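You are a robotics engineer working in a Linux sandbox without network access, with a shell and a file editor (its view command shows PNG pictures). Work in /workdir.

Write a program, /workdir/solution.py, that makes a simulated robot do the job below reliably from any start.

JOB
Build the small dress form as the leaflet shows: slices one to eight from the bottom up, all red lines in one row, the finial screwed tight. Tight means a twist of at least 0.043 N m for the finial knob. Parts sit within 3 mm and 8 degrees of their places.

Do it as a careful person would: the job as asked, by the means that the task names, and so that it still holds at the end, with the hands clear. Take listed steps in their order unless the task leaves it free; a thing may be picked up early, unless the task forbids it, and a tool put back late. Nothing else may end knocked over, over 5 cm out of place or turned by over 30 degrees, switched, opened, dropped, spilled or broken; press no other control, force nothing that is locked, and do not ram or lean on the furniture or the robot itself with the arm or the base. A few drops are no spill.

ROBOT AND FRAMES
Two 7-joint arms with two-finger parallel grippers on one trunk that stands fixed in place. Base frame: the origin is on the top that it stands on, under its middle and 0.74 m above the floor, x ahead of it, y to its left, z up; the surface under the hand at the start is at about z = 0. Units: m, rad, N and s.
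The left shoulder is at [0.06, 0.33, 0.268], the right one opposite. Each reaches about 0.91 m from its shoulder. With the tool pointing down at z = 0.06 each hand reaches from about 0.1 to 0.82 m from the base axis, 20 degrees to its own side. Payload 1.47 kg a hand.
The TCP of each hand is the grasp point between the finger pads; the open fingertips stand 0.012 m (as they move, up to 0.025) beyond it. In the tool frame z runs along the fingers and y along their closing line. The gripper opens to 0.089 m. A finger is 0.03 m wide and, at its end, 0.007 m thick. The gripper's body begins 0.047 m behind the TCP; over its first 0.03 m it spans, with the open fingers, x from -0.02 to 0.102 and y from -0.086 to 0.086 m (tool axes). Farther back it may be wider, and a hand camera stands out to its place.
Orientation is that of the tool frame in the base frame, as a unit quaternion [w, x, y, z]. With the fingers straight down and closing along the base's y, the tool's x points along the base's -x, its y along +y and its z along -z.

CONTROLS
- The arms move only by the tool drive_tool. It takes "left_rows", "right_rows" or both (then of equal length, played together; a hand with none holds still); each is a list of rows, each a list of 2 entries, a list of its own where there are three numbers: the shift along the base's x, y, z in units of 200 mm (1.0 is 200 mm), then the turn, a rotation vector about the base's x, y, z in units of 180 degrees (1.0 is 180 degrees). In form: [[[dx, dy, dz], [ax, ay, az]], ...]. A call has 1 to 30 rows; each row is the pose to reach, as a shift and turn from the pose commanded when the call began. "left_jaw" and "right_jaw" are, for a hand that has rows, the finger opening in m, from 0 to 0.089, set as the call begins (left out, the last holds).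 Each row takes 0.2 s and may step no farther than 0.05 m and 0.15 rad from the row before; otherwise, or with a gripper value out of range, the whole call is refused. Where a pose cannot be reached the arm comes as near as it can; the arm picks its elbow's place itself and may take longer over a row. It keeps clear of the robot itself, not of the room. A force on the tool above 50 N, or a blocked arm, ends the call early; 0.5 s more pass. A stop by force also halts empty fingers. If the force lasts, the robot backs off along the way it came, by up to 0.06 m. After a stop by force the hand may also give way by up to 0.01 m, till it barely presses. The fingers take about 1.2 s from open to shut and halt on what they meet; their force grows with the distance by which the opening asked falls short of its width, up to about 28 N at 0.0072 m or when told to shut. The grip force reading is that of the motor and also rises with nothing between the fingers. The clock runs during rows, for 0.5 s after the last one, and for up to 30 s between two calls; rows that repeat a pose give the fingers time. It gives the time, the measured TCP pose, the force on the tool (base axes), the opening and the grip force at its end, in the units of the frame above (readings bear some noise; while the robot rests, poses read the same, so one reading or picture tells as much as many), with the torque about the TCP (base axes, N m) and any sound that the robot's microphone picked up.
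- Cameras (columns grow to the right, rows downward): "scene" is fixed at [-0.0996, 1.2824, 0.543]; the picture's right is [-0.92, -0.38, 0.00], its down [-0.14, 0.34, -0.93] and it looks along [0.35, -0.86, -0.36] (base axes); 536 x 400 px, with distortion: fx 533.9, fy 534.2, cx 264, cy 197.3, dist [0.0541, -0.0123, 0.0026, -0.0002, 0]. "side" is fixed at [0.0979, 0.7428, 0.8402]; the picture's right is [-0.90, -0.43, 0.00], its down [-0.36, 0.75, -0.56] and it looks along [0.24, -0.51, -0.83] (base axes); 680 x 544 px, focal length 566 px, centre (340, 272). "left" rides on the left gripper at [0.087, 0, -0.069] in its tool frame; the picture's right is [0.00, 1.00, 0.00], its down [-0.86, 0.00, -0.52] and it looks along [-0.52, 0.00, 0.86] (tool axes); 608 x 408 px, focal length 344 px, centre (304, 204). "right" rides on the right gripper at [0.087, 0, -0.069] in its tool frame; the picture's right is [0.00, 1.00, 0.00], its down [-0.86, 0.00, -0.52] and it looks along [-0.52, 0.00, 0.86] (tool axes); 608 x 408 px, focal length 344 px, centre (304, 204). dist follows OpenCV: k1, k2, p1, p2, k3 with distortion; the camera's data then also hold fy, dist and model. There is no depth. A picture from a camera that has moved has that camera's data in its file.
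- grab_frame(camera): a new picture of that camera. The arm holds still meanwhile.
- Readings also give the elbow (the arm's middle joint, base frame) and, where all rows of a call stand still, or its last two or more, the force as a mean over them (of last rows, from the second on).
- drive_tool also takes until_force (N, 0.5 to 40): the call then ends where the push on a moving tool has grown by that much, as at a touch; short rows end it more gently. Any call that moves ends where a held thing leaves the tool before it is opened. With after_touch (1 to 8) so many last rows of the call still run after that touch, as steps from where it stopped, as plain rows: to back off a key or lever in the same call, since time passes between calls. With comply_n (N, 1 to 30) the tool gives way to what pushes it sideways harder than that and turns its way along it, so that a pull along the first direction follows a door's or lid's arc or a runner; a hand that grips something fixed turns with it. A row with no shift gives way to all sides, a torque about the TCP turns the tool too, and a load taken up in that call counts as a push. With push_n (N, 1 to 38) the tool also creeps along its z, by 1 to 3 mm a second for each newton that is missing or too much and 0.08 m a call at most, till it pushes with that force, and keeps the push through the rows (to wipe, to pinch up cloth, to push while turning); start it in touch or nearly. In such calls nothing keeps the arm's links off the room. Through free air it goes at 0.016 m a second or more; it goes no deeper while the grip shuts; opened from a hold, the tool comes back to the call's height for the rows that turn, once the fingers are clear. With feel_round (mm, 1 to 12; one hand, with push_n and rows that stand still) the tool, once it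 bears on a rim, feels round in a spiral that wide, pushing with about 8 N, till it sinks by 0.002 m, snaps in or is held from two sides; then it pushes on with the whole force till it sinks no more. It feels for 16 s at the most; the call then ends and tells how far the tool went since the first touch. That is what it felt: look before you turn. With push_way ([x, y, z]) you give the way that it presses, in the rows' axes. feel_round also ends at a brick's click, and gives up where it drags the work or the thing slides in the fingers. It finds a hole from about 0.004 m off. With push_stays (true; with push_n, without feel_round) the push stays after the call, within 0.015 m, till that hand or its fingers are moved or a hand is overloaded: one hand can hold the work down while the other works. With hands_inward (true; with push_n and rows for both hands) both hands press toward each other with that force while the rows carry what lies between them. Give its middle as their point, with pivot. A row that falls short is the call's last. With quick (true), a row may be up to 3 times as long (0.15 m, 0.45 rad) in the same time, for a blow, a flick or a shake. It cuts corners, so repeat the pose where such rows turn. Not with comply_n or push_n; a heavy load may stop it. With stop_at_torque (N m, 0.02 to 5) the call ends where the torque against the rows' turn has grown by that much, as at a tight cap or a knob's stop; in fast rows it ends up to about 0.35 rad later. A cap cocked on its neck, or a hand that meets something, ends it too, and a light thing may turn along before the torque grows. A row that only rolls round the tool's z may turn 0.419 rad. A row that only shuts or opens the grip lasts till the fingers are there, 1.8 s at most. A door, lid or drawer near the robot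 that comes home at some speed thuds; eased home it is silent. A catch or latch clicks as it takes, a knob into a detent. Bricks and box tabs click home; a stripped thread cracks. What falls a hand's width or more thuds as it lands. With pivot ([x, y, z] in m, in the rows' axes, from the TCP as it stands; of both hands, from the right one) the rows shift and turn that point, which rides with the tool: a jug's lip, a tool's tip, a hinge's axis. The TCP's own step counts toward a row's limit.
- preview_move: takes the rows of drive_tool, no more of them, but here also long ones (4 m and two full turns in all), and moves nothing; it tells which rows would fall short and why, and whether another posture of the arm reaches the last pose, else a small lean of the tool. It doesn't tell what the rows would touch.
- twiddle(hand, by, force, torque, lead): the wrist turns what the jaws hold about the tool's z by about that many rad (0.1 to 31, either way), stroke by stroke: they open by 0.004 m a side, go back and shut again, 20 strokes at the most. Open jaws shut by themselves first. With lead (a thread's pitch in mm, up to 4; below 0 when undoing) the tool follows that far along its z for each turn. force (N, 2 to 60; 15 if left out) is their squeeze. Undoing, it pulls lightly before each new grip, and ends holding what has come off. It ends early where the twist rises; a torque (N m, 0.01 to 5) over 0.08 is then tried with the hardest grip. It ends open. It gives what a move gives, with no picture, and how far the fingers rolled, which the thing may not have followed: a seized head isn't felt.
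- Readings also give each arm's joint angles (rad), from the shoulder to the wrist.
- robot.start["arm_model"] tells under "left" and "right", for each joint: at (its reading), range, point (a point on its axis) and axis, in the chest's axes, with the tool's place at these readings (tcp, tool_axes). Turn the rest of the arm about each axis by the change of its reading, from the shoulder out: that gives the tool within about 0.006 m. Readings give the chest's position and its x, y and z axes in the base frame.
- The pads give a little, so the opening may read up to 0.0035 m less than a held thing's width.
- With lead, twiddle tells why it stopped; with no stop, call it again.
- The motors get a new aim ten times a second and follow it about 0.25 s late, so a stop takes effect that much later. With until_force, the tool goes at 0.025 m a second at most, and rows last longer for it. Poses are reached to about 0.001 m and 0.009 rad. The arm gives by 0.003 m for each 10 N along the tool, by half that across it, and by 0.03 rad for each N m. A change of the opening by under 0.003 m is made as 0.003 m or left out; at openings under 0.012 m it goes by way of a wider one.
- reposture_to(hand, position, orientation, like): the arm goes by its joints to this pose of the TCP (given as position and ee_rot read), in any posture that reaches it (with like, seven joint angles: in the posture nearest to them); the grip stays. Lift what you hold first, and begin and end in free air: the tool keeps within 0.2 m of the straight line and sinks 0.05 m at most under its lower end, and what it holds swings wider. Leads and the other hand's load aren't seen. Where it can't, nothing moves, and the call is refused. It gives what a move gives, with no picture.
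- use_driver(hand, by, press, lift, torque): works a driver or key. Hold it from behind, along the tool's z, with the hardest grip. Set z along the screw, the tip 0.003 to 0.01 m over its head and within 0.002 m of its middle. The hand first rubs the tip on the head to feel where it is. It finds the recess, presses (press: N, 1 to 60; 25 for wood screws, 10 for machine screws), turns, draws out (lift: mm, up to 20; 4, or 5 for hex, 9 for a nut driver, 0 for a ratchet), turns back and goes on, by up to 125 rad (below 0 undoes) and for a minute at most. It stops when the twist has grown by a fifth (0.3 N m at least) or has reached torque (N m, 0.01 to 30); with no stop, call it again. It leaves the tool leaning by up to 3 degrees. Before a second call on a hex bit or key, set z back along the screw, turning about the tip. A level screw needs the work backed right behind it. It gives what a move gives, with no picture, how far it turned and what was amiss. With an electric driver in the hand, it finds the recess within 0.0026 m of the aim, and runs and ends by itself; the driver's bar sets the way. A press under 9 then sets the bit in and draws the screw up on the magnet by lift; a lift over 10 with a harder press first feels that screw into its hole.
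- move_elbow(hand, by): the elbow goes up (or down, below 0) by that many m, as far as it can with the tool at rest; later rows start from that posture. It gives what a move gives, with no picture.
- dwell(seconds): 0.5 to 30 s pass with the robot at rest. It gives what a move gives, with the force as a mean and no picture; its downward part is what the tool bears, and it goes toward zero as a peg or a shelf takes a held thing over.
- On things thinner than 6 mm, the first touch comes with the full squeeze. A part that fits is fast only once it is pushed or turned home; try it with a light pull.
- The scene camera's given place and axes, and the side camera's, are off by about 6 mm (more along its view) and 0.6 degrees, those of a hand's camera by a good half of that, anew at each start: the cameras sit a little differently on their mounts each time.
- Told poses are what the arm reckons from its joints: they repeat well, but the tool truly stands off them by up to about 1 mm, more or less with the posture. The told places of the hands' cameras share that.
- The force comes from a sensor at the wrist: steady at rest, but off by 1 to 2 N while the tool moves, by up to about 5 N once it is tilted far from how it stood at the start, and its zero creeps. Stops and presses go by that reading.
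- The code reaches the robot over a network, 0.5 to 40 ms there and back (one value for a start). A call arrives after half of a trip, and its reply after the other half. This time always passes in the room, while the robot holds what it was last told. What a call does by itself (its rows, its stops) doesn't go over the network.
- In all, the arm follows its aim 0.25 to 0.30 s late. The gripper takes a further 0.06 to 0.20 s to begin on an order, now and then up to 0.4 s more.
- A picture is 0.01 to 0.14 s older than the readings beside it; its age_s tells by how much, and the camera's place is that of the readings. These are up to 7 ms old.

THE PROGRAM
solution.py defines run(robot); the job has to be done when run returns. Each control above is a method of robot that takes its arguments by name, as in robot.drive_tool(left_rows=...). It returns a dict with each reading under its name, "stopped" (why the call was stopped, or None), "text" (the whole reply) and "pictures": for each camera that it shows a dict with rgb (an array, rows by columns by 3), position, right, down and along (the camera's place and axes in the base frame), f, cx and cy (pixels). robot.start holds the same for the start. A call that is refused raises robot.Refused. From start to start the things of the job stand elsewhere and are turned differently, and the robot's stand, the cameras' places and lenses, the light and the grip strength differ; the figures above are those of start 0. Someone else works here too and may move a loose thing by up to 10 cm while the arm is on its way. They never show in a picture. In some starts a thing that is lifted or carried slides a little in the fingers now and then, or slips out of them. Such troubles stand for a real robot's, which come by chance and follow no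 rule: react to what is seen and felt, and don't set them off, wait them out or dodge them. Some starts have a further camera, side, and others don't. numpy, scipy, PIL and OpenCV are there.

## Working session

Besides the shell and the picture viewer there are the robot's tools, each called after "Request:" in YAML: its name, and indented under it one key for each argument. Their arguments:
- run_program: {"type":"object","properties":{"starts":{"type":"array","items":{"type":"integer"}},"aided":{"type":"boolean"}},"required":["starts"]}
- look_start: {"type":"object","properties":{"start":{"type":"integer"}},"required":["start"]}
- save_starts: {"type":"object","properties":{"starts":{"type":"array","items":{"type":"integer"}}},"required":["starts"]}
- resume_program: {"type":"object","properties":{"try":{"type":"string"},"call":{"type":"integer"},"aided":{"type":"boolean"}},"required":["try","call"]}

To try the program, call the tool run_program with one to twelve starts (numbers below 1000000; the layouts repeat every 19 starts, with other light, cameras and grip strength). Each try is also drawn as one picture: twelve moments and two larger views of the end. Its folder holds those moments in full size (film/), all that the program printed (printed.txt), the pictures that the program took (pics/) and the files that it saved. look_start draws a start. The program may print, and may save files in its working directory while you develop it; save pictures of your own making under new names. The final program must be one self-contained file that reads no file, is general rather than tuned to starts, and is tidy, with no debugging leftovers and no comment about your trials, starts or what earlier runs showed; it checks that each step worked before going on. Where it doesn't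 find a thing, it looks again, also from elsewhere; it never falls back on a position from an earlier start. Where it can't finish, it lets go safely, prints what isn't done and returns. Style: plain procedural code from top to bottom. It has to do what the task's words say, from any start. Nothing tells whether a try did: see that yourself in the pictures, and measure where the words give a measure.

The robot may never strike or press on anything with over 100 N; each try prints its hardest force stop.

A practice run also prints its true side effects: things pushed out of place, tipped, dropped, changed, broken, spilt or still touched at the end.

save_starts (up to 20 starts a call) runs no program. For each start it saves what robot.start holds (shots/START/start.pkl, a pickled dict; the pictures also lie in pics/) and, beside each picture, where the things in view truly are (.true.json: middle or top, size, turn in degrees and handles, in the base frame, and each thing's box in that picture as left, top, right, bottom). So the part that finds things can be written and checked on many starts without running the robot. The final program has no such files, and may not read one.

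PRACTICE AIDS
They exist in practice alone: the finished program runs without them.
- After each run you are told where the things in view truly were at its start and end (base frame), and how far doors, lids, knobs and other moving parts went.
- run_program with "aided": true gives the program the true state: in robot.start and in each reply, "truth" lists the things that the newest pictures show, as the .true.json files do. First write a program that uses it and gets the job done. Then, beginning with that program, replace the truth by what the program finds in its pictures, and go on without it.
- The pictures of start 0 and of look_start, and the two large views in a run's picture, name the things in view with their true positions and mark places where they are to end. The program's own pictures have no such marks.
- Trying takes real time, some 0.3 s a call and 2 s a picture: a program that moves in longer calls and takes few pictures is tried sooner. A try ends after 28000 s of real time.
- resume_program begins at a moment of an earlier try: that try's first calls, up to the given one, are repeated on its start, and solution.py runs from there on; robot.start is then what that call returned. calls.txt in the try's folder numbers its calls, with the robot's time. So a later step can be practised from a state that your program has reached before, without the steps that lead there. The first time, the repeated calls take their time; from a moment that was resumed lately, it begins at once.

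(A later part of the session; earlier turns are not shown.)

View /workdir/v/a.png

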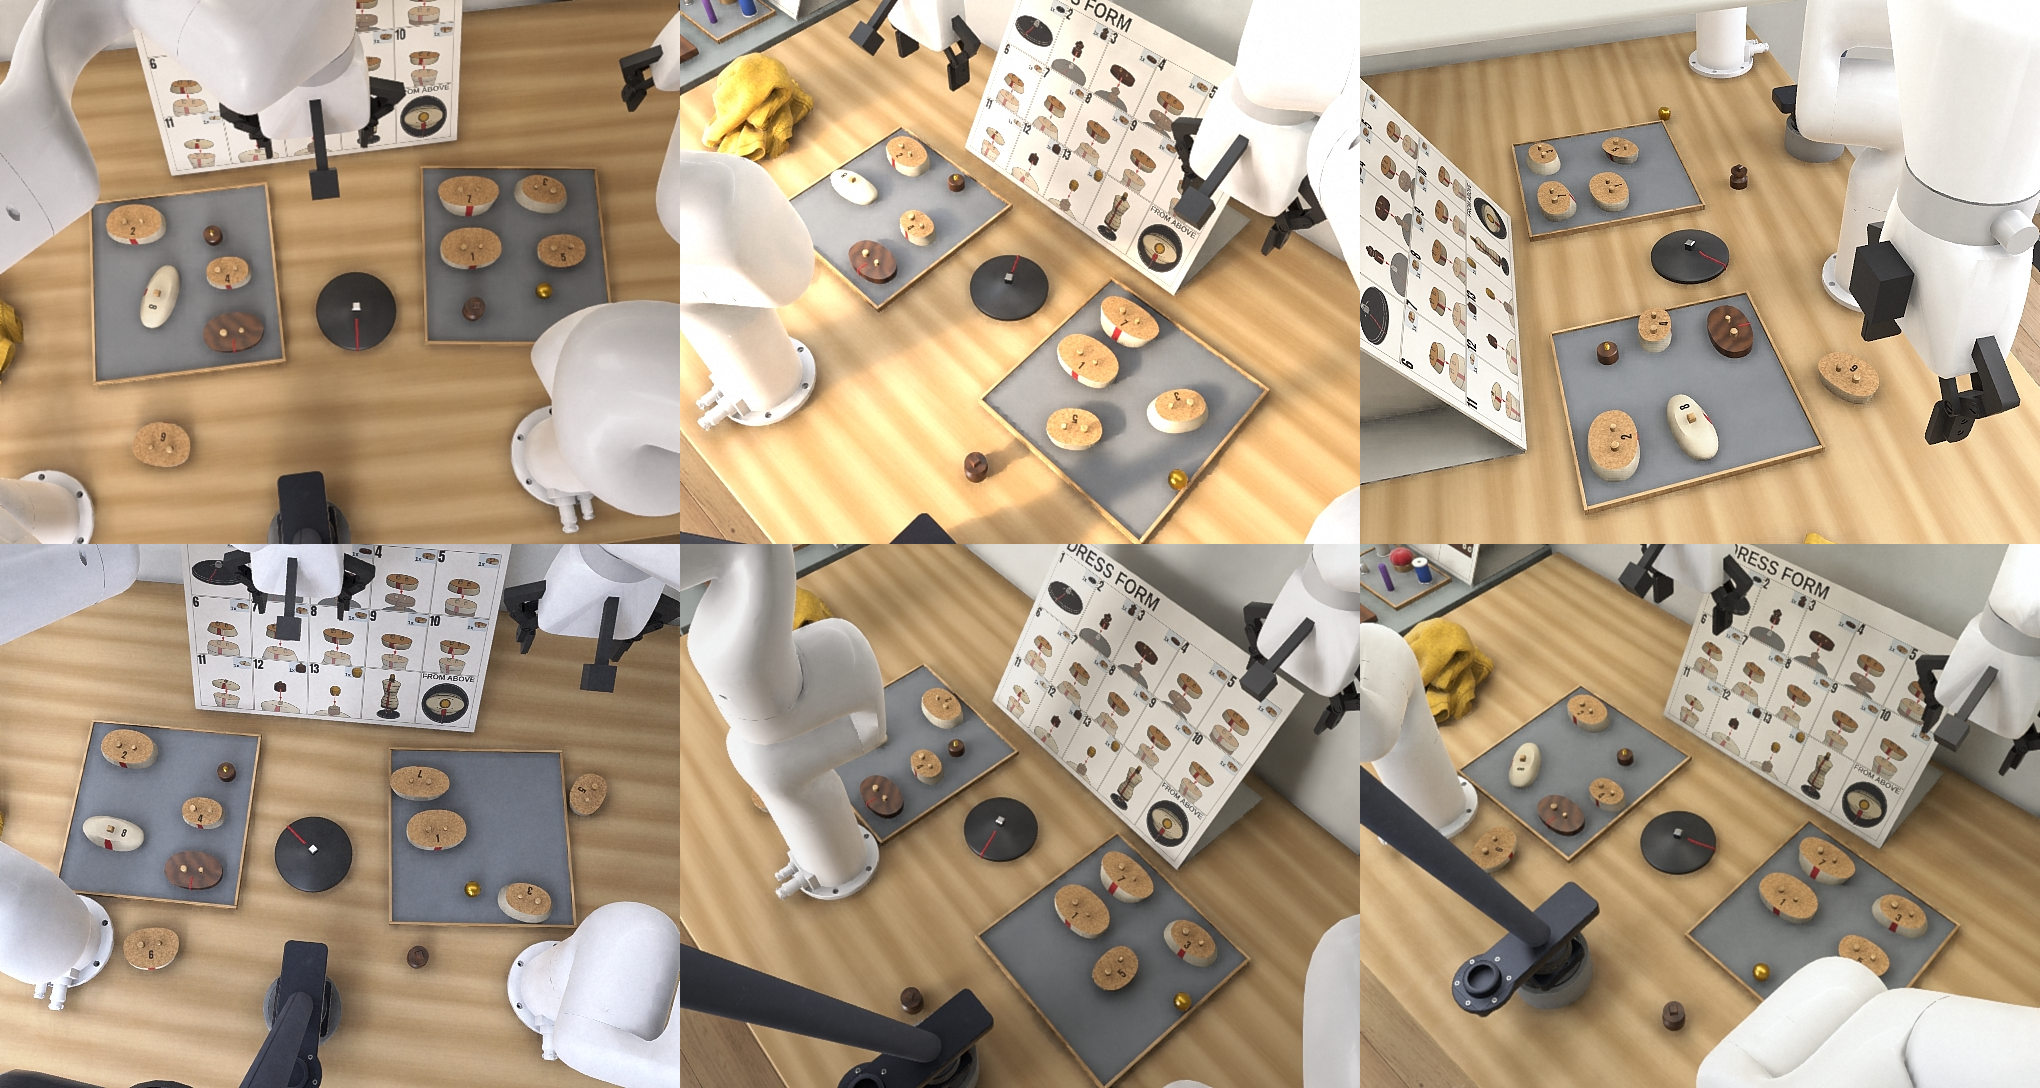

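```bash
cd /workdir; cat > lib0.py <<'E'
import numpy as np, cv2, pickle, time
from scipy.spatial.transform import Rotation as Rot
CAM_POS=np.array([0.087,0,-0.069])
def quat2R(q): return Rot.from_quat([q[1],q[2],q[3],q[0]]).as_matrix()
def R2quat(R):
    q=Rot.from_matrix(R).as_quat(); return [float(q[3]),float(q[0]),float(q[1]),float(q[2])]
def rv(v): return Rot.from_rotvec(v).as_matrix()
DOWN=np.diag([-1.,1,-1])
def down(yaw,pitch=0): return rv([0,0,yaw])@rv([0,pitch,0])@DOWN
S={}
def init(robot):
    S['r']=robot; S['last']=robot.start
    for h in('left','right'):
        S[h]=[np.array(robot.start[h+'_position']),quat2R(robot.start[h+'_ee_rot'])]
def sync(h):
    r=S['last']; S[h]=[np.array(r[h+'_position']),quat2R(r[h+'_ee_rot'])]
def move(h,p,R=None,jaw=None,step=0.045,astep=0.14,hold=0,**kw):
    p0,R0=S[h]; p=np.array(p,float); R=R0 if R is None else R
    w=Rot.from_matrix(R@R0.T).as_rotvec(); d=p-p0
    n=max(1,int(np.ceil(max(np.linalg.norm(d)/step,np.linalg.norm(w)/astep))))
    fr=[(i+1)/n for i in range(n)]+[1.0]*hold
    base=0
    while fr:
        part,fr=fr[:30],fr[30:]
        rows=[[list(d*(f-base)/0.2),list(w*(f-base)/np.pi)] for f in part]
        a={h+'_rows':rows}
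        if jaw is not None: a[h+'_jaw']=jaw
        r=S['r'].drive_tool(**a,**kw); S['last']=r; base=part[-1]
        if r['stopped']:
            print('STOP',r['stopped']); sync(h); return r
    S[h]=[p,R]
    e=np.array(r[h+'_position'])-p
    if np.linalg.norm(e)>0.002: print('off',h,e.round(4),r['text'][:600])
    return r
def grab(c):
    r=S['r'].grab_frame(camera=c); S['last']={**S['last'],**r}; return r['pictures'][c]
E
cat > ex1.py <<'E'
def run(robot):
    init(robot)
    h='left'
    r=move('left',[0.30,0.10,0.25],down(0,-0.35))
    print(r['text']); print(r.keys(), list(r.get('pictures',{})))
    for y in (0.04,-0.06,-0.16):
        move(h,[0.46,y,0.22],down(0,-0.4)); p=grab(h)
        move(h,[0.42,y,0.14],down(0,-0.4)); p=grab(h)
    print(S['last']['text'])
    move(h,[0.35,0,0.2],down(0))
    T={t['name']:t for t in robot.start['truth']}
    print(robot.start['truth'])
    for n in ['dress form foot','oval plate','waist slice','shoulder slice','neck block','hip slice','bust slice']:
        c=np.array(T[n]['centre'])
        move(h,[c[0],c[1],0.12],down(0))
        move(h,[c[0]+0.01,c[1],0.065],down(0)); grab(h)
        move(h,[c[0],c[1],0.12],down(0))
    move(h,[0.3,0.3,0.25],down(0))
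    h='right'
    for n in ['turned stem','finial knob','thigh slice','midriff slice','high hip slice','chest slice']:
        c=np.array(T[n]['centre'])
        move(h,[c[0],c[1],0.12],down(0))
        move(h,[c[0]+0.01,c[1],0.065],down(0)); grab(h)
        move(h,[c[0],c[1],0.12],down(0))
E
cat lib0.py ex1.py > solution.py
```

```text
(no output)
```

Request:
run_program:
  starts: [1]
  aided: true

```text
start 1: the program ran to its end; ended at 61 s after 67 calls; force stops 0; side effects: none; picture: runs/002_start1/film.png
truly, at the start (base frame, m): dress form foot middle [0.283, -0.095, 0.015], turned -95.0 degrees; turned stem middle [0.262, -0.252, 0.024], turned -98.0 degrees; oval plate middle [0.272, 0.073, 0.016], turned -90.0 degrees; thigh slice middle [0.349, -0.263, 0.019], turned -94.0 degrees; hip slice middle [0.445, 0.197, 0.019], turned -97.0 degrees; high hip slice middle [0.419, -0.379, 0.019], turned 68.0 degrees; waist slice middle [0.356, 0.073, 0.019], turned -93.0 degrees; midriff slice middle [0.328, -0.386, 0.019], turned -92.0 degrees; bust slice middle [0.136, 0.175, 0.013], turned 75.0 degrees; chest slice middle [0.428, -0.274, 0.019], turned -96.0 degrees; shoulder slice middle [0.335, 0.17, 0.019], turned 158.0 degrees; neck block middle [0.414, 0.09, 0.018], turned 126.0 degrees; finial knob middle [0.276, -0.351, 0.017], turned 174.0 degrees; stem tray middle [0.339, -0.325, 0.005], turned -98.0 degrees; dress form leaflet middle [0.616, -0.065, 0.133], turned -89.0 degrees; slice tray middle [0.357, 0.135, 0.005], turned -90.0 degrees
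truly, at the end (base frame, m): dress form foot middle [0.283, -0.095, 0.015], turned -95.0 degrees; turned stem middle [0.262, -0.252, 0.024], turned -98.0 degrees; oval plate middle [0.272, 0.073, 0.016], turned -90.0 degrees; thigh slice middle [0.349, -0.263, 0.019], turned -94.0 degrees; hip slice middle [0.445, 0.197, 0.019], turned -97.0 degrees; high hip slice middle [0.419, -0.379, 0.019], turned 68.0 degrees; waist slice middle [0.356, 0.073, 0.019], turned -93.0 degrees; midriff slice middle [0.328, -0.386, 0.019], turned -92.0 degrees; bust slice middle [0.136, 0.175, 0.013], turned 75.0 degrees; chest slice middle [0.428, -0.274, 0.019], turned -96.0 degrees; shoulder slice middle [0.335, 0.17, 0.019], turned 158.0 degrees; neck block middle [0.414, 0.09, 0.018], turned 126.0 degrees; finial knob middle [0.276, -0.351, 0.017], turned 174.0 degrees; stem tray middle [0.339, -0.325, 0.005], turned -98.0 degrees; yellow t-shirt middle [0.341, 0.457, 0.032], its own corners (two of the hem, then the upper outer ends) [[0.337, 0.536, 0.001], [0.345, 0.464, 0.001], [0.243, 0.408, 0.001], [0.418, 0.512, 0.001]], the middle of its top edge [0.318, 0.373, 0.005], 20% lying open; dress form leaflet middle [0.616, -0.065, 0.133], turned -89.0 degrees
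eft_position: [0.2997, 0.2997, 0.2501]
left_ee_rot: [0.0, 0.001, 1.0, 0.001]
left_wrist_force: [-0.1, -0.1, 0.1]
left_moment: [0.01, -0.03, -0.01]
left_grip_width: 0.0889
left_gripper_force: 0.1
left_joint angles: [1.62, -1.555, -0.742, 2.543, -0.831, 1.986, -1.953]
left_elbow: [0.1101, 0.62, 0.312]
right_position: [0.4144, -0.3785, 0.1442]
right_ee_rot: [0.002, 0.001, 1.0, 0.0]
right_wrist_force: [-0.2, 0.0, -0.2]
right_moment: [-0.01, -0.02, 0.0]
right_grip_width: 0.0889
right_gripper_force: 0.1
right_joint angles: [-1.016, -0.394, 0.866, 2.555, 0.389, 0.883, 2.7]
right_elbow: [0
off right [-0.0047 -0.0011  0.0242] time: 58.1
left_position: [0.2997, 0.2996, 0.25]
left_ee_rot: [0.0, 0.001, 1.0, 0.001]
left_wrist_force: [-0.1, -0.1, 0.1]
left_moment: [0.02, -0.02, -0.01]
left_grip_width: 0.0889
left_gripper_force: 0.1
left_joint angles: [1.62, -1.555, -0.742, 2.543, -0.831, 1.986, -1.953]
left_elbow: [0.1101, 0.6201, 0.311]
right_position: [0.4233, -0.2751, 0.1442]
right_ee_rot: [0.001, 0.001, 1.0, 0.001]
right_wrist_force: [0.2, 0.0, 0.0]
right_moment: [0.0, 0.04, 0.0]
right_grip_width: 0.0889
right_gripper_force: 0.1
right_joint angles: [-0.918, -0.436, 1.042, 2.515, 0.48, 0.915, 2.918]
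right_elbow: [0.0
off right [-0.0055  0.0001  0.0241] time: 59.9
left_position: [0.2997, 0.2996, 0.2501]
left_ee_rot: [0.0, 0.001, 1.0, 0.001]
left_wrist_force: [-0.1, -0.3, 0.0]
left_moment: [0.03, -0.02, -0.01]
left_grip_width: 0.0889
left_gripper_force: 0.1
left_joint angles: [1.62, -1.555, -0.742, 2.543, -0.831, 1.986, -1.953]
left_elbow: [0.1101, 0.6201, 0.311]
right_position: [0.4325, -0.2739, 0.0891]
right_ee_rot: [0.001, 0.001, 1.0, 0.001]
right_wrist_force: [0.2, 0.1, -0.1]
right_moment: [-0.02, 0.04, 0.01]
right_grip_width: 0.0889
right_gripper_force: 0.1
right_joint angles: [-1.223, -0.323, 1.398, 2.543, 0.496, 0.717, 2.922]
right_elbo
off right [-0.0048  0.0003  0.0246] time: 60.9
left_position: [0.2997, 0.2996, 0.2501]
left_ee_rot: [0.0, 0.001, 1.0, 0.001]
left_wrist_force: [0.0, -0.1, 0.1]
left_moment: [0.01, -0.02, -0.01]
left_grip_width: 0.0889
left_gripper_force: 0.1
left_joint angles: [1.62, -1.555, -0.742, 2.543, -0.831, 1.986, -1.953]
left_elbow: [0.1101, 0.6201, 0.311]
right_position: [0.4232, -0.2737, 0.1446]
right_ee_rot: [0.003, 0.002, 1.0, 0.001]
right_wrist_force: [0.6, -0.3, 0.1]
right_moment: [0.05, 0.09, 0.0]
right_grip_width: 0.0889
right_gripper_force: 0.1
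right_joint angles: [-0.984, -0.499, 1.105, 2.51, 0.555, 0.946, 2.864]
right_elbow: [
```

```bash
cd /workdir; ls runs/002_start1 runs/002_start1/pics | head -90; cut -c1-400 runs/002_start1/printed.txt | head -70; cut -c1-200 runs/002_start1/calls.txt | head -70
```

```text
runs/002_start1:
calls.txt
film
film.png
pics
printed.txt
solution.py

runs/002_start1/pics:
000_left.json
000_left.png
000_right.json
000_right.png
000_scene.json
000_scene.png
000_side.json
000_side.png
003_left.json
003_left.png
005_left.json
005_left.png
008_left.json
008_left.png
010_left.json
010_left.png
012_left.json
012_left.png
014_left.json
014_left.png
019_left.json
019_left.png
023_left.json
023_left.png
028_left.json
028_left.png
033_left.json
033_left.png
037_left.json
037_left.png
042_left.json
042_left.png
047_left.json
047_left.png
053_right.json
053_right.png
057_right.json
057_right.png
062_right.json
062_right.png
067_right.json
067_right.png
071_right.json
071_right.png
076_right.json
076_right.png
time: 1.6
left_position: [0.3, 0.0996, 0.2496]
left_ee_rot: [0.174, 0.001, 0.985, -0.001]
left_wrist_force: [0.3, 1.0, 0.0]
left_moment: [-0.12, 0.03, -0.05]
left_grip_width: 0.0889
left_gripper_force: 0.0
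left_joint angles: [0.77, -0.686, 0.136, 2.649, -0.222, 0.956, -2.152]
left_elbow: [-0.049, 0.4261, 0.528]
right_position: [0.4312, -0.4739, 0.2464]
right_ee_rot: [-0.001, 0.001, 1.0, 0.002]
right_wrist_force: [-0.1, 0.1, 0.0]
right_moment: [-0.01, -0.01, 0.0]
right_grip_width: 0.0889
right_gripper_force: 0.1
right_joint angles: [-1.258, -0.368, 0.792, 2.239, 0.283, 1.183, 2.534]
right_elbow: [0.0741, -0.2509, 0.555]
left joints allow a turn about the tool's z of: [1.745, -6.109]
chest position: [-0.0001, -0.0003, 0.268]
chest axes: [[1.0, 0.0001, 0.0], [-0.0001, 1.0, 0.0], [0.0, 0.0, 1.0]]
dict_keys(['stopped', 'text', 'time', 'left_position', 'left_ee_rot', 'left_wrist_force', 'left_moment', 'left_grip_width', 'left_gripper_force', 'left_joint angles', 'left_elbow', 'right_position', 'right_ee_rot', 'right_wrist_force', 'right_moment', 'right_grip_width', 'right_gripper_force', 'right_joint angles', 'right_elbow', "left joints allow a turn about the tool's z of", 'chest position', 
taken
[{'name': 'dress form foot', 'centre': [0.283, -0.095, 0.015], 'size': [0.11, 0.11, 0.03], 'yaw': -95.0, 'tilt': 0, 'foot_top_z': [0.0, 0.03]}, {'name': 'turned stem', 'centre': [0.262, -0.252, 0.024], 'size': [0.028, 0.028, 0.036], 'yaw': -98.0, 'tilt': 0, 'foot_top_z': [0.006, 0.042]}, {'name': 'oval plate', 'centre': [0.272, 0.073, 0.016], 'size': [0.08, 0.052, 0.02], 'yaw': -90.0, 'tilt': 0, '
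off right [-0.0054 -0.0005  0.0243] time: 40.8
left_position: [0.2997, 0.2995, 0.25]
left_ee_rot: [0.0, 0.001, 1.0, 0.001]
left_wrist_force: [0.2, -0.3, 0.2]
left_moment: [0.04, 0.01, -0.01]
left_grip_width: 0.0889
left_gripper_force: 0.0
left_joint angles: [1.62, -1.555, -0.742, 2.543, -0.831, 1.986, -1.953]
left_elbow: [0.11, 0.6199, 0.3111]
right_position: [0.2666, -0.2525, 0.0893]
right_ee_rot: [0.0, 0.001, 1.0, 0.0]
right_wrist_force: [0.0, 0.0, 0.2]
right_moment: [-0.01, 0.01, 0.0]
right_grip_width: 0.0889
right_gripper_force: 0.1
right_joint angles: [-0.216, -0.864, 0.744, 3.032, 0.688, 0.946, 3.019]
right_elbow: [-0.125,
off right [-0.0052  0.0002  0.0237] time: 41.8
left_position: [0.2997, 0.2996, 0.2501]
left_ee_rot: [0.0, 0.001, 1.0, 0.001]
left_wrist_force: [-0.2, -0.4, 0.0]
left_moment: [0.05, -0.04, -0.01]
left_grip_width: 0.0889
left_gripper_force: 0.0
left_joint angles: [1.62, -1.555, -0.742, 2.543, -0.831, 1.986, -1.953]
left_elbow: [0.11, 0.6199, 0.3111]
right_position: [0.2568, -0.2518, 0.1437]
right_ee_rot: [0.002, 0.001, 1.0, 0.001]
right_wrist_force: [0.2, 0.4, -0.1]
right_moment: [-0.05, 0.02, 0.0]
right_grip_width: 0.0889
right_gripper_force: 0.1
right_joint angles: [-0.335, -1.164, 0.723, 2.95, 0.681, 1.307, 2.939]
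right_elbow: 
off right [-0.0055 -0.0004  0.0243] time: 43.0
left_position: [0.2997, 0.2996, 0.25]
left_ee_rot: [0.0, 0.001, 1.0, 0.001]
left_wrist_force: [0.1, -0.5, 0.0]
left_moment: [0.07, -0.01, -0.01]
left_grip_width: 0.0889
left_gripper_force: 0.1
left_joint angles: [1.62, -1.555, -0.742, 2.543, -0.831, 1.986, -1.953]
left_elbow: [0.11, 0.6199, 0.3111]
right_position: [0.2705, -0.3514, 0.1443]
right_ee_rot: [0.0, 0.001, 1.0, 0.003]
right_wrist_force: [0.4, 0.2, -0.2]
right_moment: [-0.03, 0.06, -0.01]
1 1.6 s drive_tool
2 3.0 s drive_tool
3 3.0 s grab_frame
4 4.0 s drive_tool
5 4.0 s grab_frame
6 5.2 s drive_tool
7 5.2 s grab_frame
8 6.2 s drive_tool
9 6.2 s grab_frame
10 7.4 s drive_tool
11 7.4 s grab_frame
12 8.4 s drive_tool
13 8.4 s grab_frame
14 10.0 s drive_tool
15 11.3 s drive_tool
16 12.3 s drive_tool
17 12.3 s grab_frame
18 13.3 s drive_tool
19 14.7 s drive_tool
20 15.7 s drive_tool
21 15.7 s grab_frame
22 16.7 s drive_tool
23 18.4 s drive_tool
24 20.2 s drive_tool
25 20.2 s grab_frame
26 21.2 s drive_tool
27 22.4 s drive_tool
28 23.4 s drive_tool
29 23.4 s grab_frame
30 24.4 s drive_tool
31 25.6 s drive_tool
32 26.5 s drive_tool
33 26.6 s grab_frame
34 27.5 s drive_tool
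35 28.7 s drive_tool
36 29.7 s drive_tool
37 29.7 s grab_frame
38 30.7 s drive_tool
39 32.8 s drive_tool
40 34.5 s drive_tool
41 34.5 s grab_frame
42 35.5 s drive_tool
43 37.3 s drive_tool
44 39.4 s drive_tool
45 40.8 s drive_tool
46 40.8 s grab_frame
47 41.8 s drive_tool
48 43.0 s drive_tool
49 43.9 s drive_tool
50 44.0 s grab_frame
51 44.9 s drive_tool
52 46.9 s drive_tool
53 47.9 s drive_tool
54 47.9 s grab_frame
55 49.7 s drive_tool
56 50.9 s drive_tool
57 51.9 s drive_tool
58 51.9 s grab_frame
59 52.9 s drive_tool
60 54.2 s drive_tool
61 55.2 s drive_tool
62 55.2 s grab_frame
63 56.2 s drive_tool
64 58.1 s drive_tool
65 59.9 s drive_tool
66 60.0 s grab_frame
67 60.9 s drive_tool
```

View /workdir/runs/002_start1/film.png

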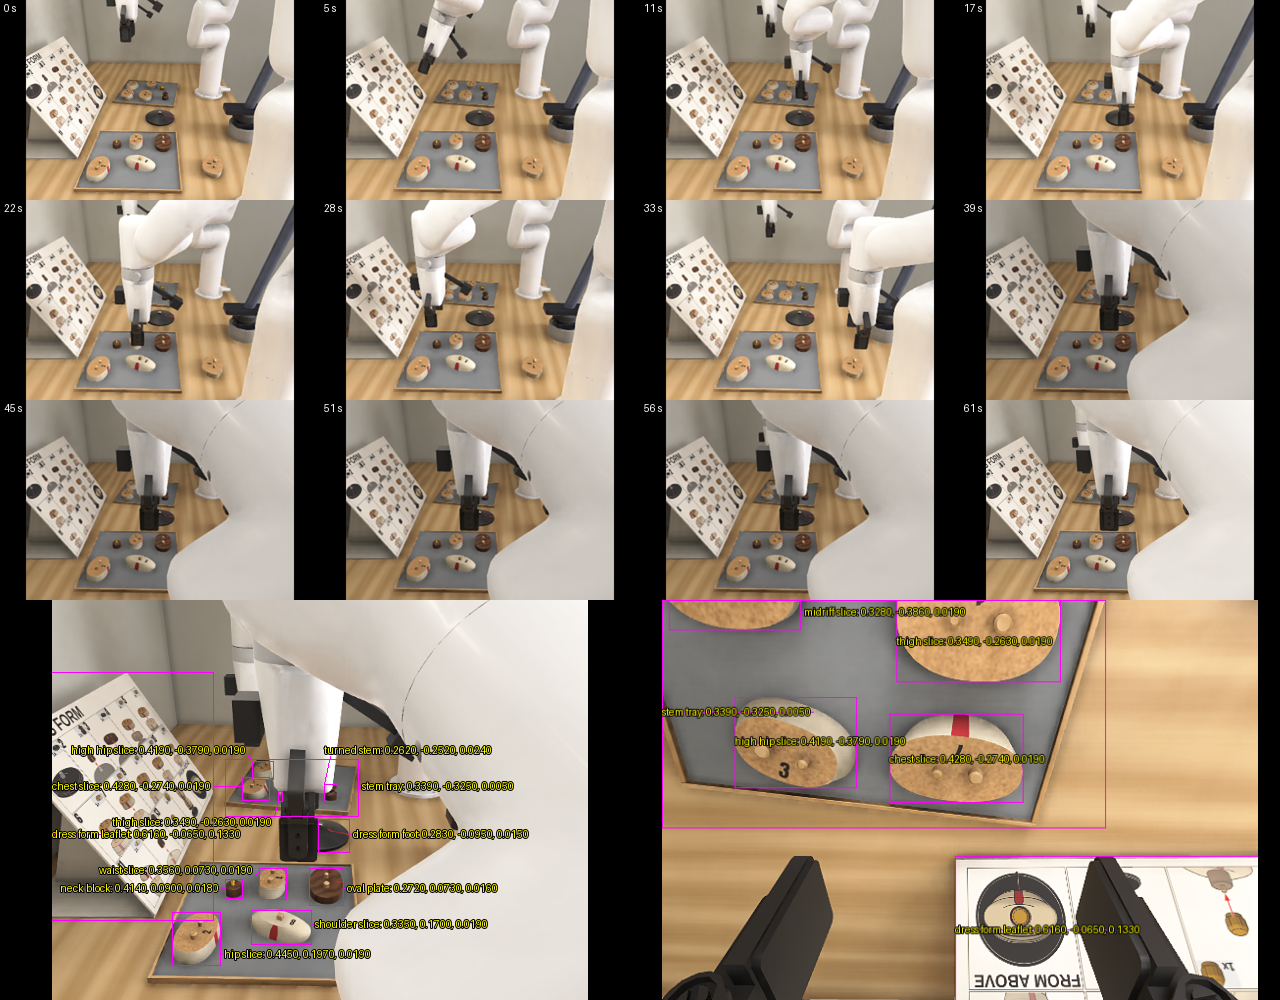

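```bash
cd /workdir; cat > mos.py <<'E'
import sys,numpy as np
from PIL import Image
def mos(files,cols,out,scale=1,rot=False):
    ims=[Image.open(f).convert('RGB') if isinstance(f,str) else Image.fromarray(f) for f in files]
    if rot: ims=[i.rotate(180) for i in ims]
    ims=[i.resize((int(i.width*scale),int(i.height*scale)),Image.LANCZOS) for i in ims]
    w=max(i.width for i in ims);h=max(i.height for i in ims)
    M=Image.new('RGB',(w*cols,h*((len(ims)+cols-1)//cols)))
    for k,i in enumerate(ims): M.paste(i,((k%cols)*w,(k//cols)*h))
    M.save(out)
E
python3 -c "
from mos import *
d='runs/002_start1/pics/'
mos([d+'%03d_left.png'%i for i in (3,8,12,5,10,14)],3,'v/a.png',1.1,True)
mos([d+'%03d_left.png'%i for i in (19,23,28,33,37,42,47)]+[d+'%03d_right.png'%i for i in (53,57,62,67,71)],3,'v/b.png',1,True)
"
```

```text
(no output)
```

View /workdir/v/a.png

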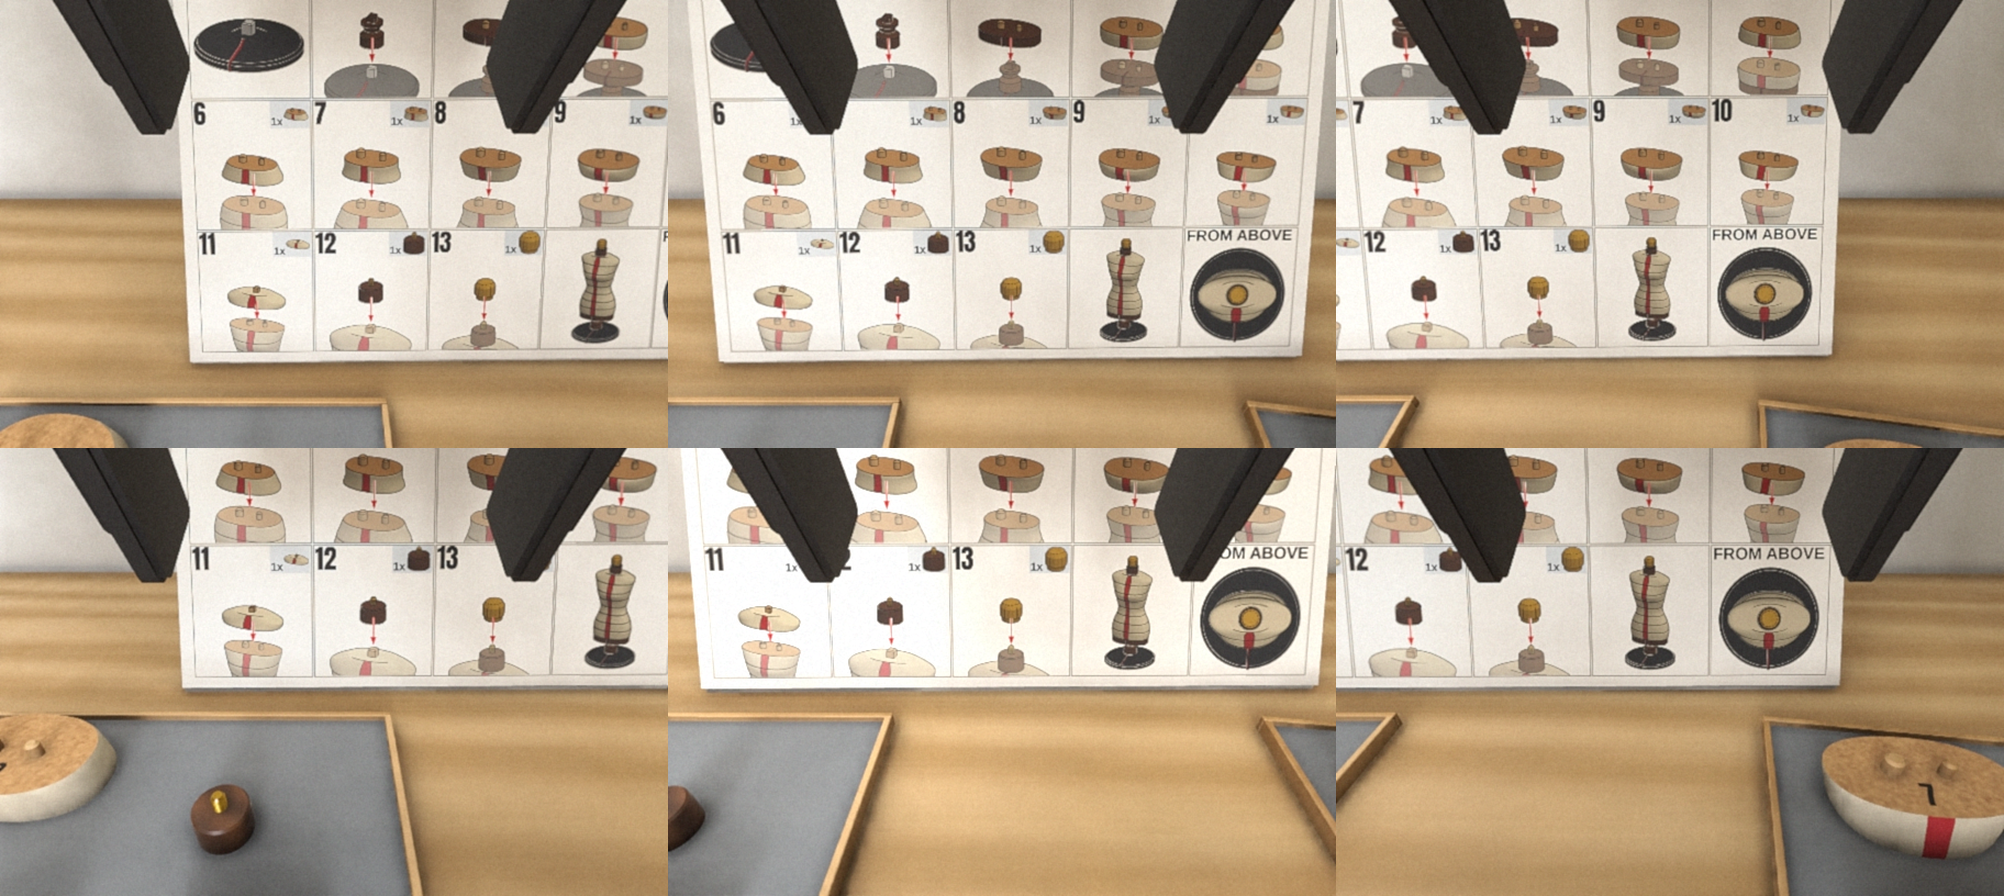

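View /workdir/v/b.png

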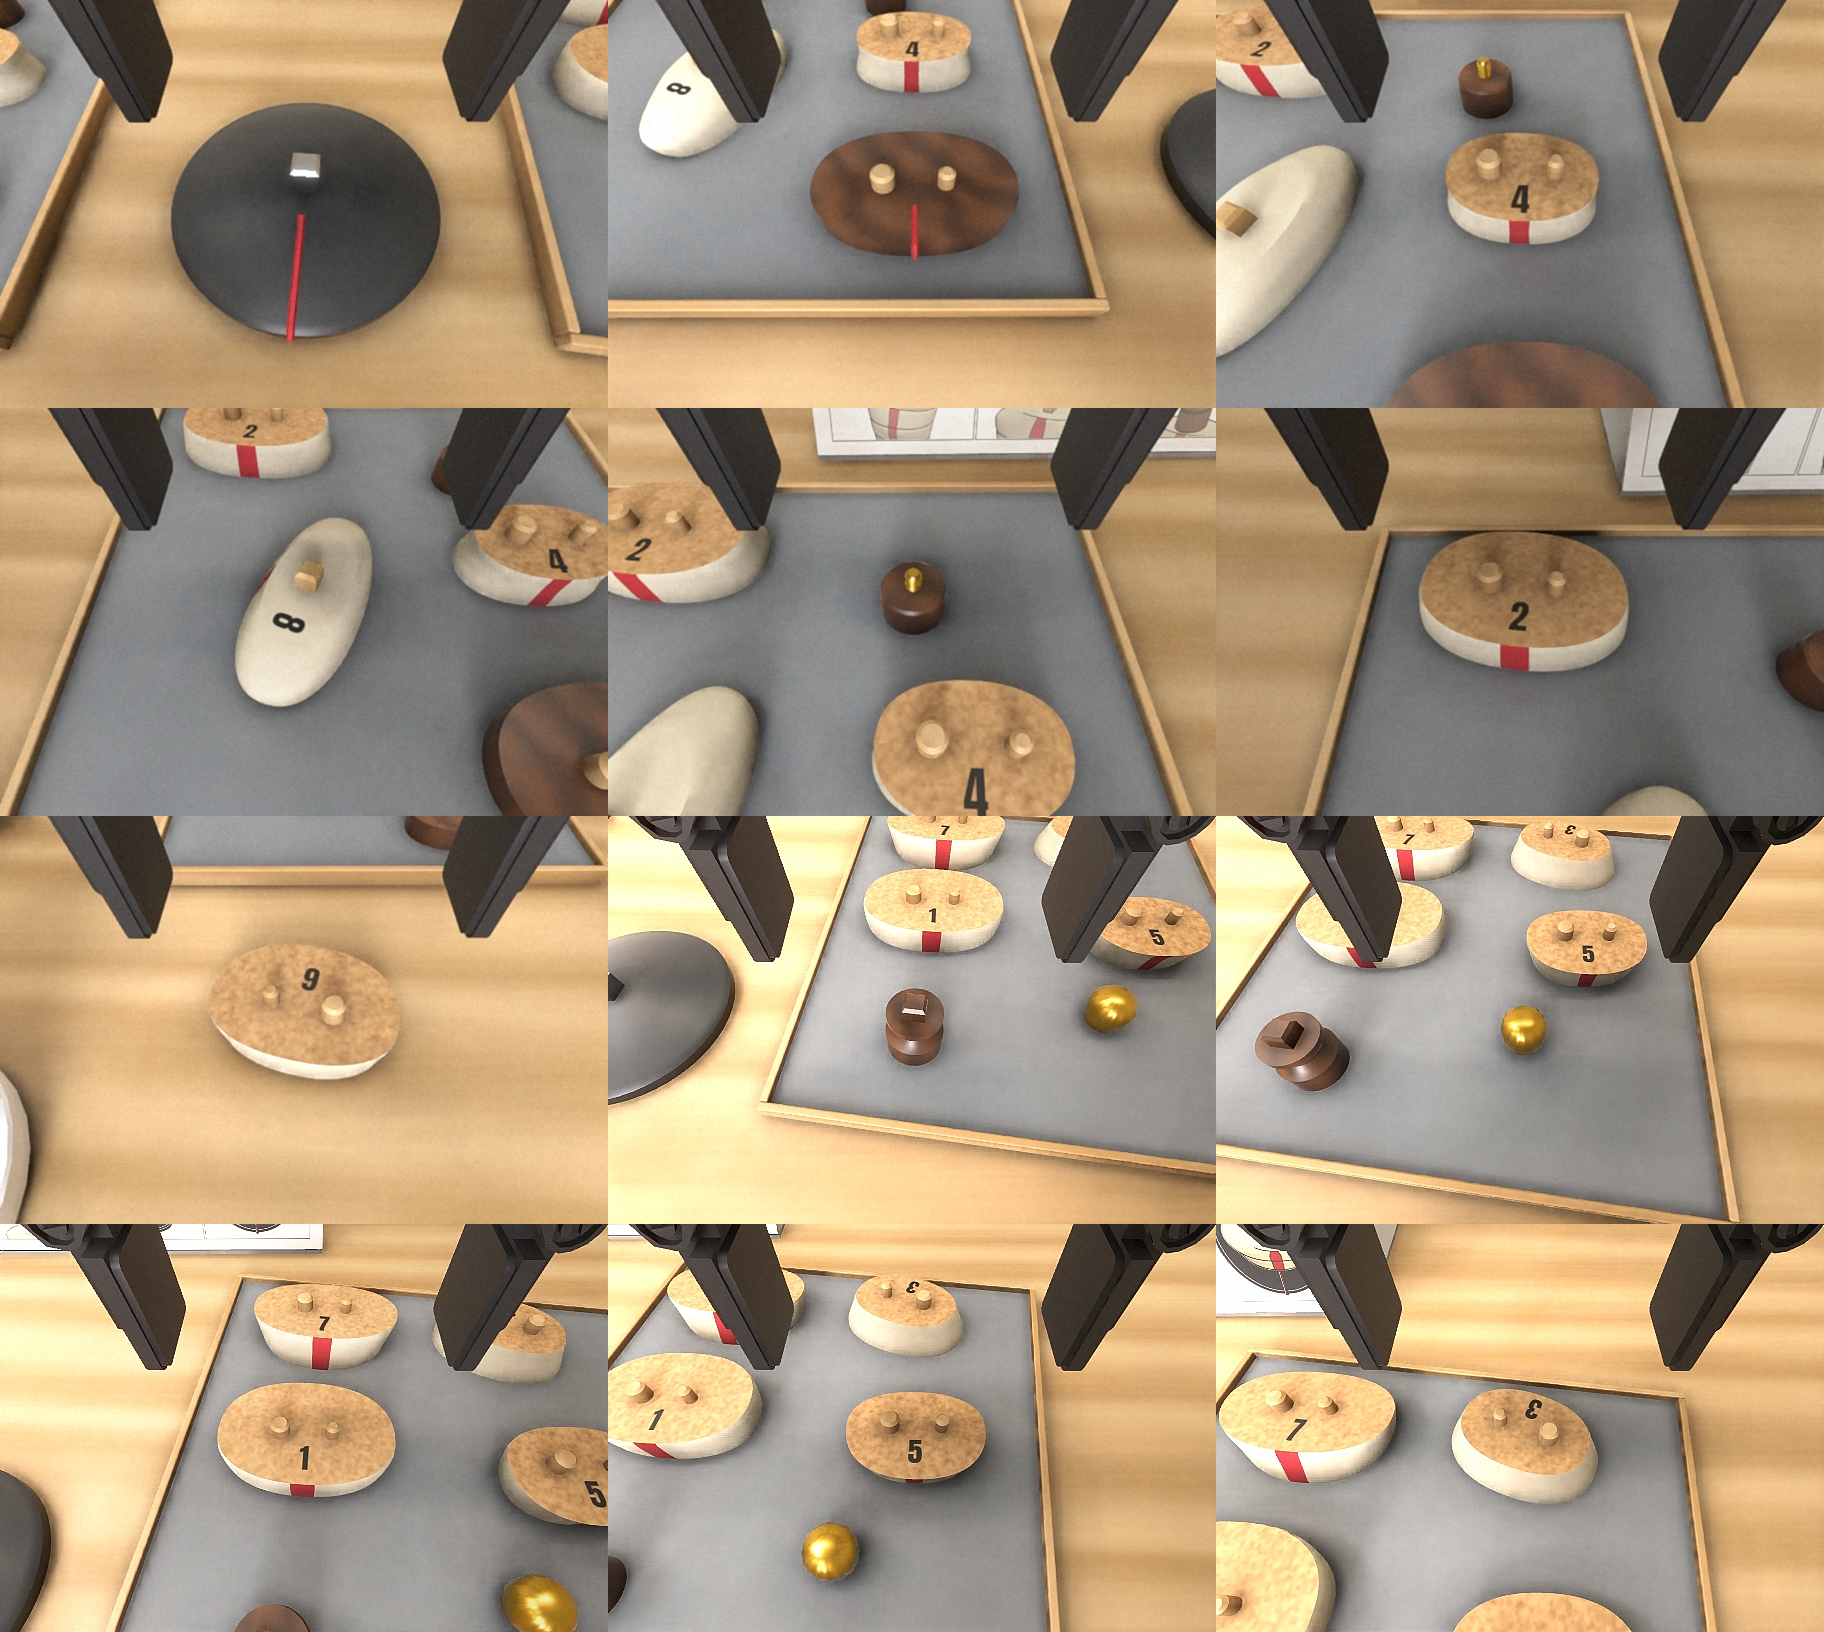

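```bash
cd /workdir; cat > lib0.py <<'E'
import numpy as np, cv2, pickle, time
from scipy.spatial.transform import Rotation as Rot
CAM_POS=np.array([0.087,0,-0.069])
def quat2R(q): return Rot.from_quat([q[1],q[2],q[3],q[0]]).as_matrix()
def R2quat(R):
    q=Rot.from_matrix(R).as_quat(); return [float(q[3]),float(q[0]),float(q[1]),float(q[2])]
def rv(v): return Rot.from_rotvec(v).as_matrix()
def wrap(a): return (a+np.pi)%(2*np.pi)-np.pi
DOWN=np.diag([-1.,1,-1])
def down(yaw,pitch=0): return rv([0,0,yaw])@rv([0,pitch,0])@DOWN
def yaw_of(R): return np.arctan2(-R[0,1],R[1,1])
S={'log':[]}
STD=('time','left_','right_','chest','left joints','right joints')
def note(r,tag=''):
    S['last']={**S.get('last',{}),**r}
    ex=[l for l in r['text'].split('\n') if not l.startswith(STD) and l!='taken']
    if ex or r['stopped']: print('   !',tag,r['stopped'],'|'.join(ex)[:400])
    return r
def init(robot):
    S['r']=robot; S['last']=dict(robot.start)
def pose(h):
    r=S['last']; return np.array(r[h+'_position']),quat2R(r[h+'_ee_rot'])
def joints(h): return np.array(S['last'][h+'_joint angles'])
def fk(model,q):
    R=np.eye(3); t=np.zeros(3); P=[];A=[]
    for a,p,d in zip(model['axis'],model['point'],np.array(q)-model['at']):
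        a=np.array(a)/np.linalg.norm(a); p=np.array(p)
        P.append(R@p+t); A.append(R@a)
        Q=rv(a*d); t=t+R@(p-Q@p); R=R@Q
    c=np.array(S['last']['chest position'])
    return R@model['tcp']+t+c, R@np.array(model['tool_axes']).T, np.array(P)+c, np.array(A)
def status(h,tag=''):
    r=S['last']; p,R=pose(h)
    print(tag,h,'t%.1f'%r['time'],(p*1000).round(1),'yaw %.1f'%np.degrees(yaw_of(R)),'F',r[h+'_wrist_force'],'M',r[h+'_moment'],'w',r[h+'_grip_width'],r[h+'_gripper_force'],'q',np.round(joints(h),2).tolist())
def drive(h,rows,jaw=None,**kw):
    a={h+'_rows':[[[float(x) for x in np.array(d)/0.2],[float(x) for x in np.array(w)/np.pi]] for d,w in rows]}
    if jaw is not None: a[h+'_jaw']=float(jaw)
    return note(S['r'].drive_tool(**a,**kw))
def move(h,p,R=None,jaw=None,step=0.045,astep=0.14,hold=0,turn=None,**kw):
    p0,R0=pose(h); p=np.array(p,float); R=R0 if R is None else R
    w=Rot.from_matrix(R@R0.T).as_rotvec(); d=p-p0
    if turn is not None and abs(turn)>2.5:
        move(h,p0+d/2,rv([0,0,turn/2])@R0,jaw,step,astep); return move(h,p,R,jaw,step,astep,hold,**kw)
    n=max(1,int(np.ceil(max(np.linalg.norm(d)/step,np.linalg.norm(w)/astep))))
    fr=[(i+1)/n for i in range(n)]+[1.0]*hold
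    base=0
    while fr:
        part,fr=fr[:30],fr[30:]
        r=drive(h,[(d*(f-base),w*(f-base)) for f in part],jaw,**kw); base=part[-1]
        if r['stopped']: return r
    e=np.array(r[h+'_position'])-p
    if np.linalg.norm(e)>0.002: print('off',h,e.round(4))
    return r
def goto(h,p,yaw,pitch=0,**kw):
    """move, choosing the way round that keeps joint 7 in range"""
    p0,R0=pose(h); q=joints(h); sh=np.array([0.06,0.33 if h=='left' else -0.33])
    az=lambda x: np.arctan2(x[1]-sh[1],x[0]-sh[0])
    dz=wrap(az(p)-az(p0)); t=wrap(yaw-yaw_of(R0))
    t=min([t-2*np.pi,t,t+2*np.pi],key=lambda t:abs(q[6]+dz-t))
    return move(h,p,down(yaw,pitch),turn=t,**kw)
def j7(h,p,yaw):
    sh=np.array([0.06,0.33 if h=='left' else -0.33])
    return wrap(np.arctan2(p[1]-sh[1],p[0]-sh[0])-yaw+np.pi)
def jaw(h,w): return drive(h,[(np.zeros(3),np.zeros(3))],w)
def grab(c,tag=''):
    r=note(S['r'].grab_frame(camera=c)); pic=r['pictures'][c]
    S['log'].append({'tag':tag,'cam':c,'pic':pic,'read':{k:v for k,v in S['last'].items() if k not in('pictures','arm_model')}})
    return pic
def savelog():
    pickle.dump(S['log'],open('log.pkl','wb'))
def truth(cams=('side','scene')):
    T={}
    for c in cams:
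        r=note(S['r'].grab_frame(camera=c))
        for t in r.get('truth',[]): T[t['name']]=t
    return T
def tip(w):
    y=0.035465-(0.0889-w)/2
    return 0.012+np.sqrt(0.055**2-y*y)-0.042039
ORDER=['turned stem','oval plate','thigh slice','hip slice','high hip slice','waist slice','midriff slice','bust slice','chest slice','shoulder slice','neck block','finial knob']
E
cat > ex2.py <<'E'
def run(robot):
    init(robot)
    T={t['name']:t for t in robot.start['truth']}
    foot=T['dress form foot']; fy=np.radians(foot['yaw']); fc=np.array(foot['centre'])
    top=0.03
    try:
      for n in ORDER[:4]:
        t=T[n]; c=np.array(t['centre']); y=np.radians(t['yaw']); z0=t['foot_top_z'][0]; w=t['size'][1]
        h='left' if c[1]>fc[1] else 'right'
        ks=[0,np.pi] if w>0.03 else [0,np.pi/2,np.pi,-np.pi/2]
        k=min(ks,key=lambda k:max(abs(j7(h,c,y+k)),abs(j7(h,fc,fy+k))))
        print('=====',n,h,k)
        goto(h,[c[0],c[1],0.16],y+k,jaw=min(0.089,w+0.016)); status(h,'above')
        move(h,[c[0],c[1],0.08],down(y+k)); grab(h,n+' above')
        gz=z0+0.002+tip(w)
        move(h,[c[0],c[1],gz],down(y+k),step=0.02); status(h,'down')
        jaw(h,0); status(h,'grip'); gz=pose(h)[0][2]
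        move(h,[c[0],c[1],0.16],down(y+k)); status(h,'up'); grab(h,n+' held')
        goto(h,[fc[0],fc[1],top+0.06],fy+k); grab(h,n+' over')
        p=[fc[0],fc[1],top+0.003+gz-z0]
        move(h,p,down(fy+k)); move(h,p,down(fy+k)); status(h,'ready'); grab(h,n+' ready')
        for i in range(14):
            r=drive(h,[([0,0,-0.001],[0,0,0])]*1); status(h,'   step bottom %.1f'%((pose(h)[0][2]-gz+z0)*1000))
            if r[h+'_wrist_force'][2]>12: break
        print(truth().get(n))
        jaw(h,min(0.089,w+0.016)); status(h,'open')
        p=pose(h)[0]; move(h,p+[0,0,0.08]); grab(h,n+' after')
        goto(h,[0.3,0.3 if h=='left' else -0.4,0.25],yaw_of(pose(h)[1]))
        tt=truth(); print(tt.get(n),tt.get('dress form foot'))
        if n in tt: top=tt[n]['foot_top_z'][1]
    finally: savelog()
E
cat lib0.py ex2.py > solution.py
```

```text
(no output)
```

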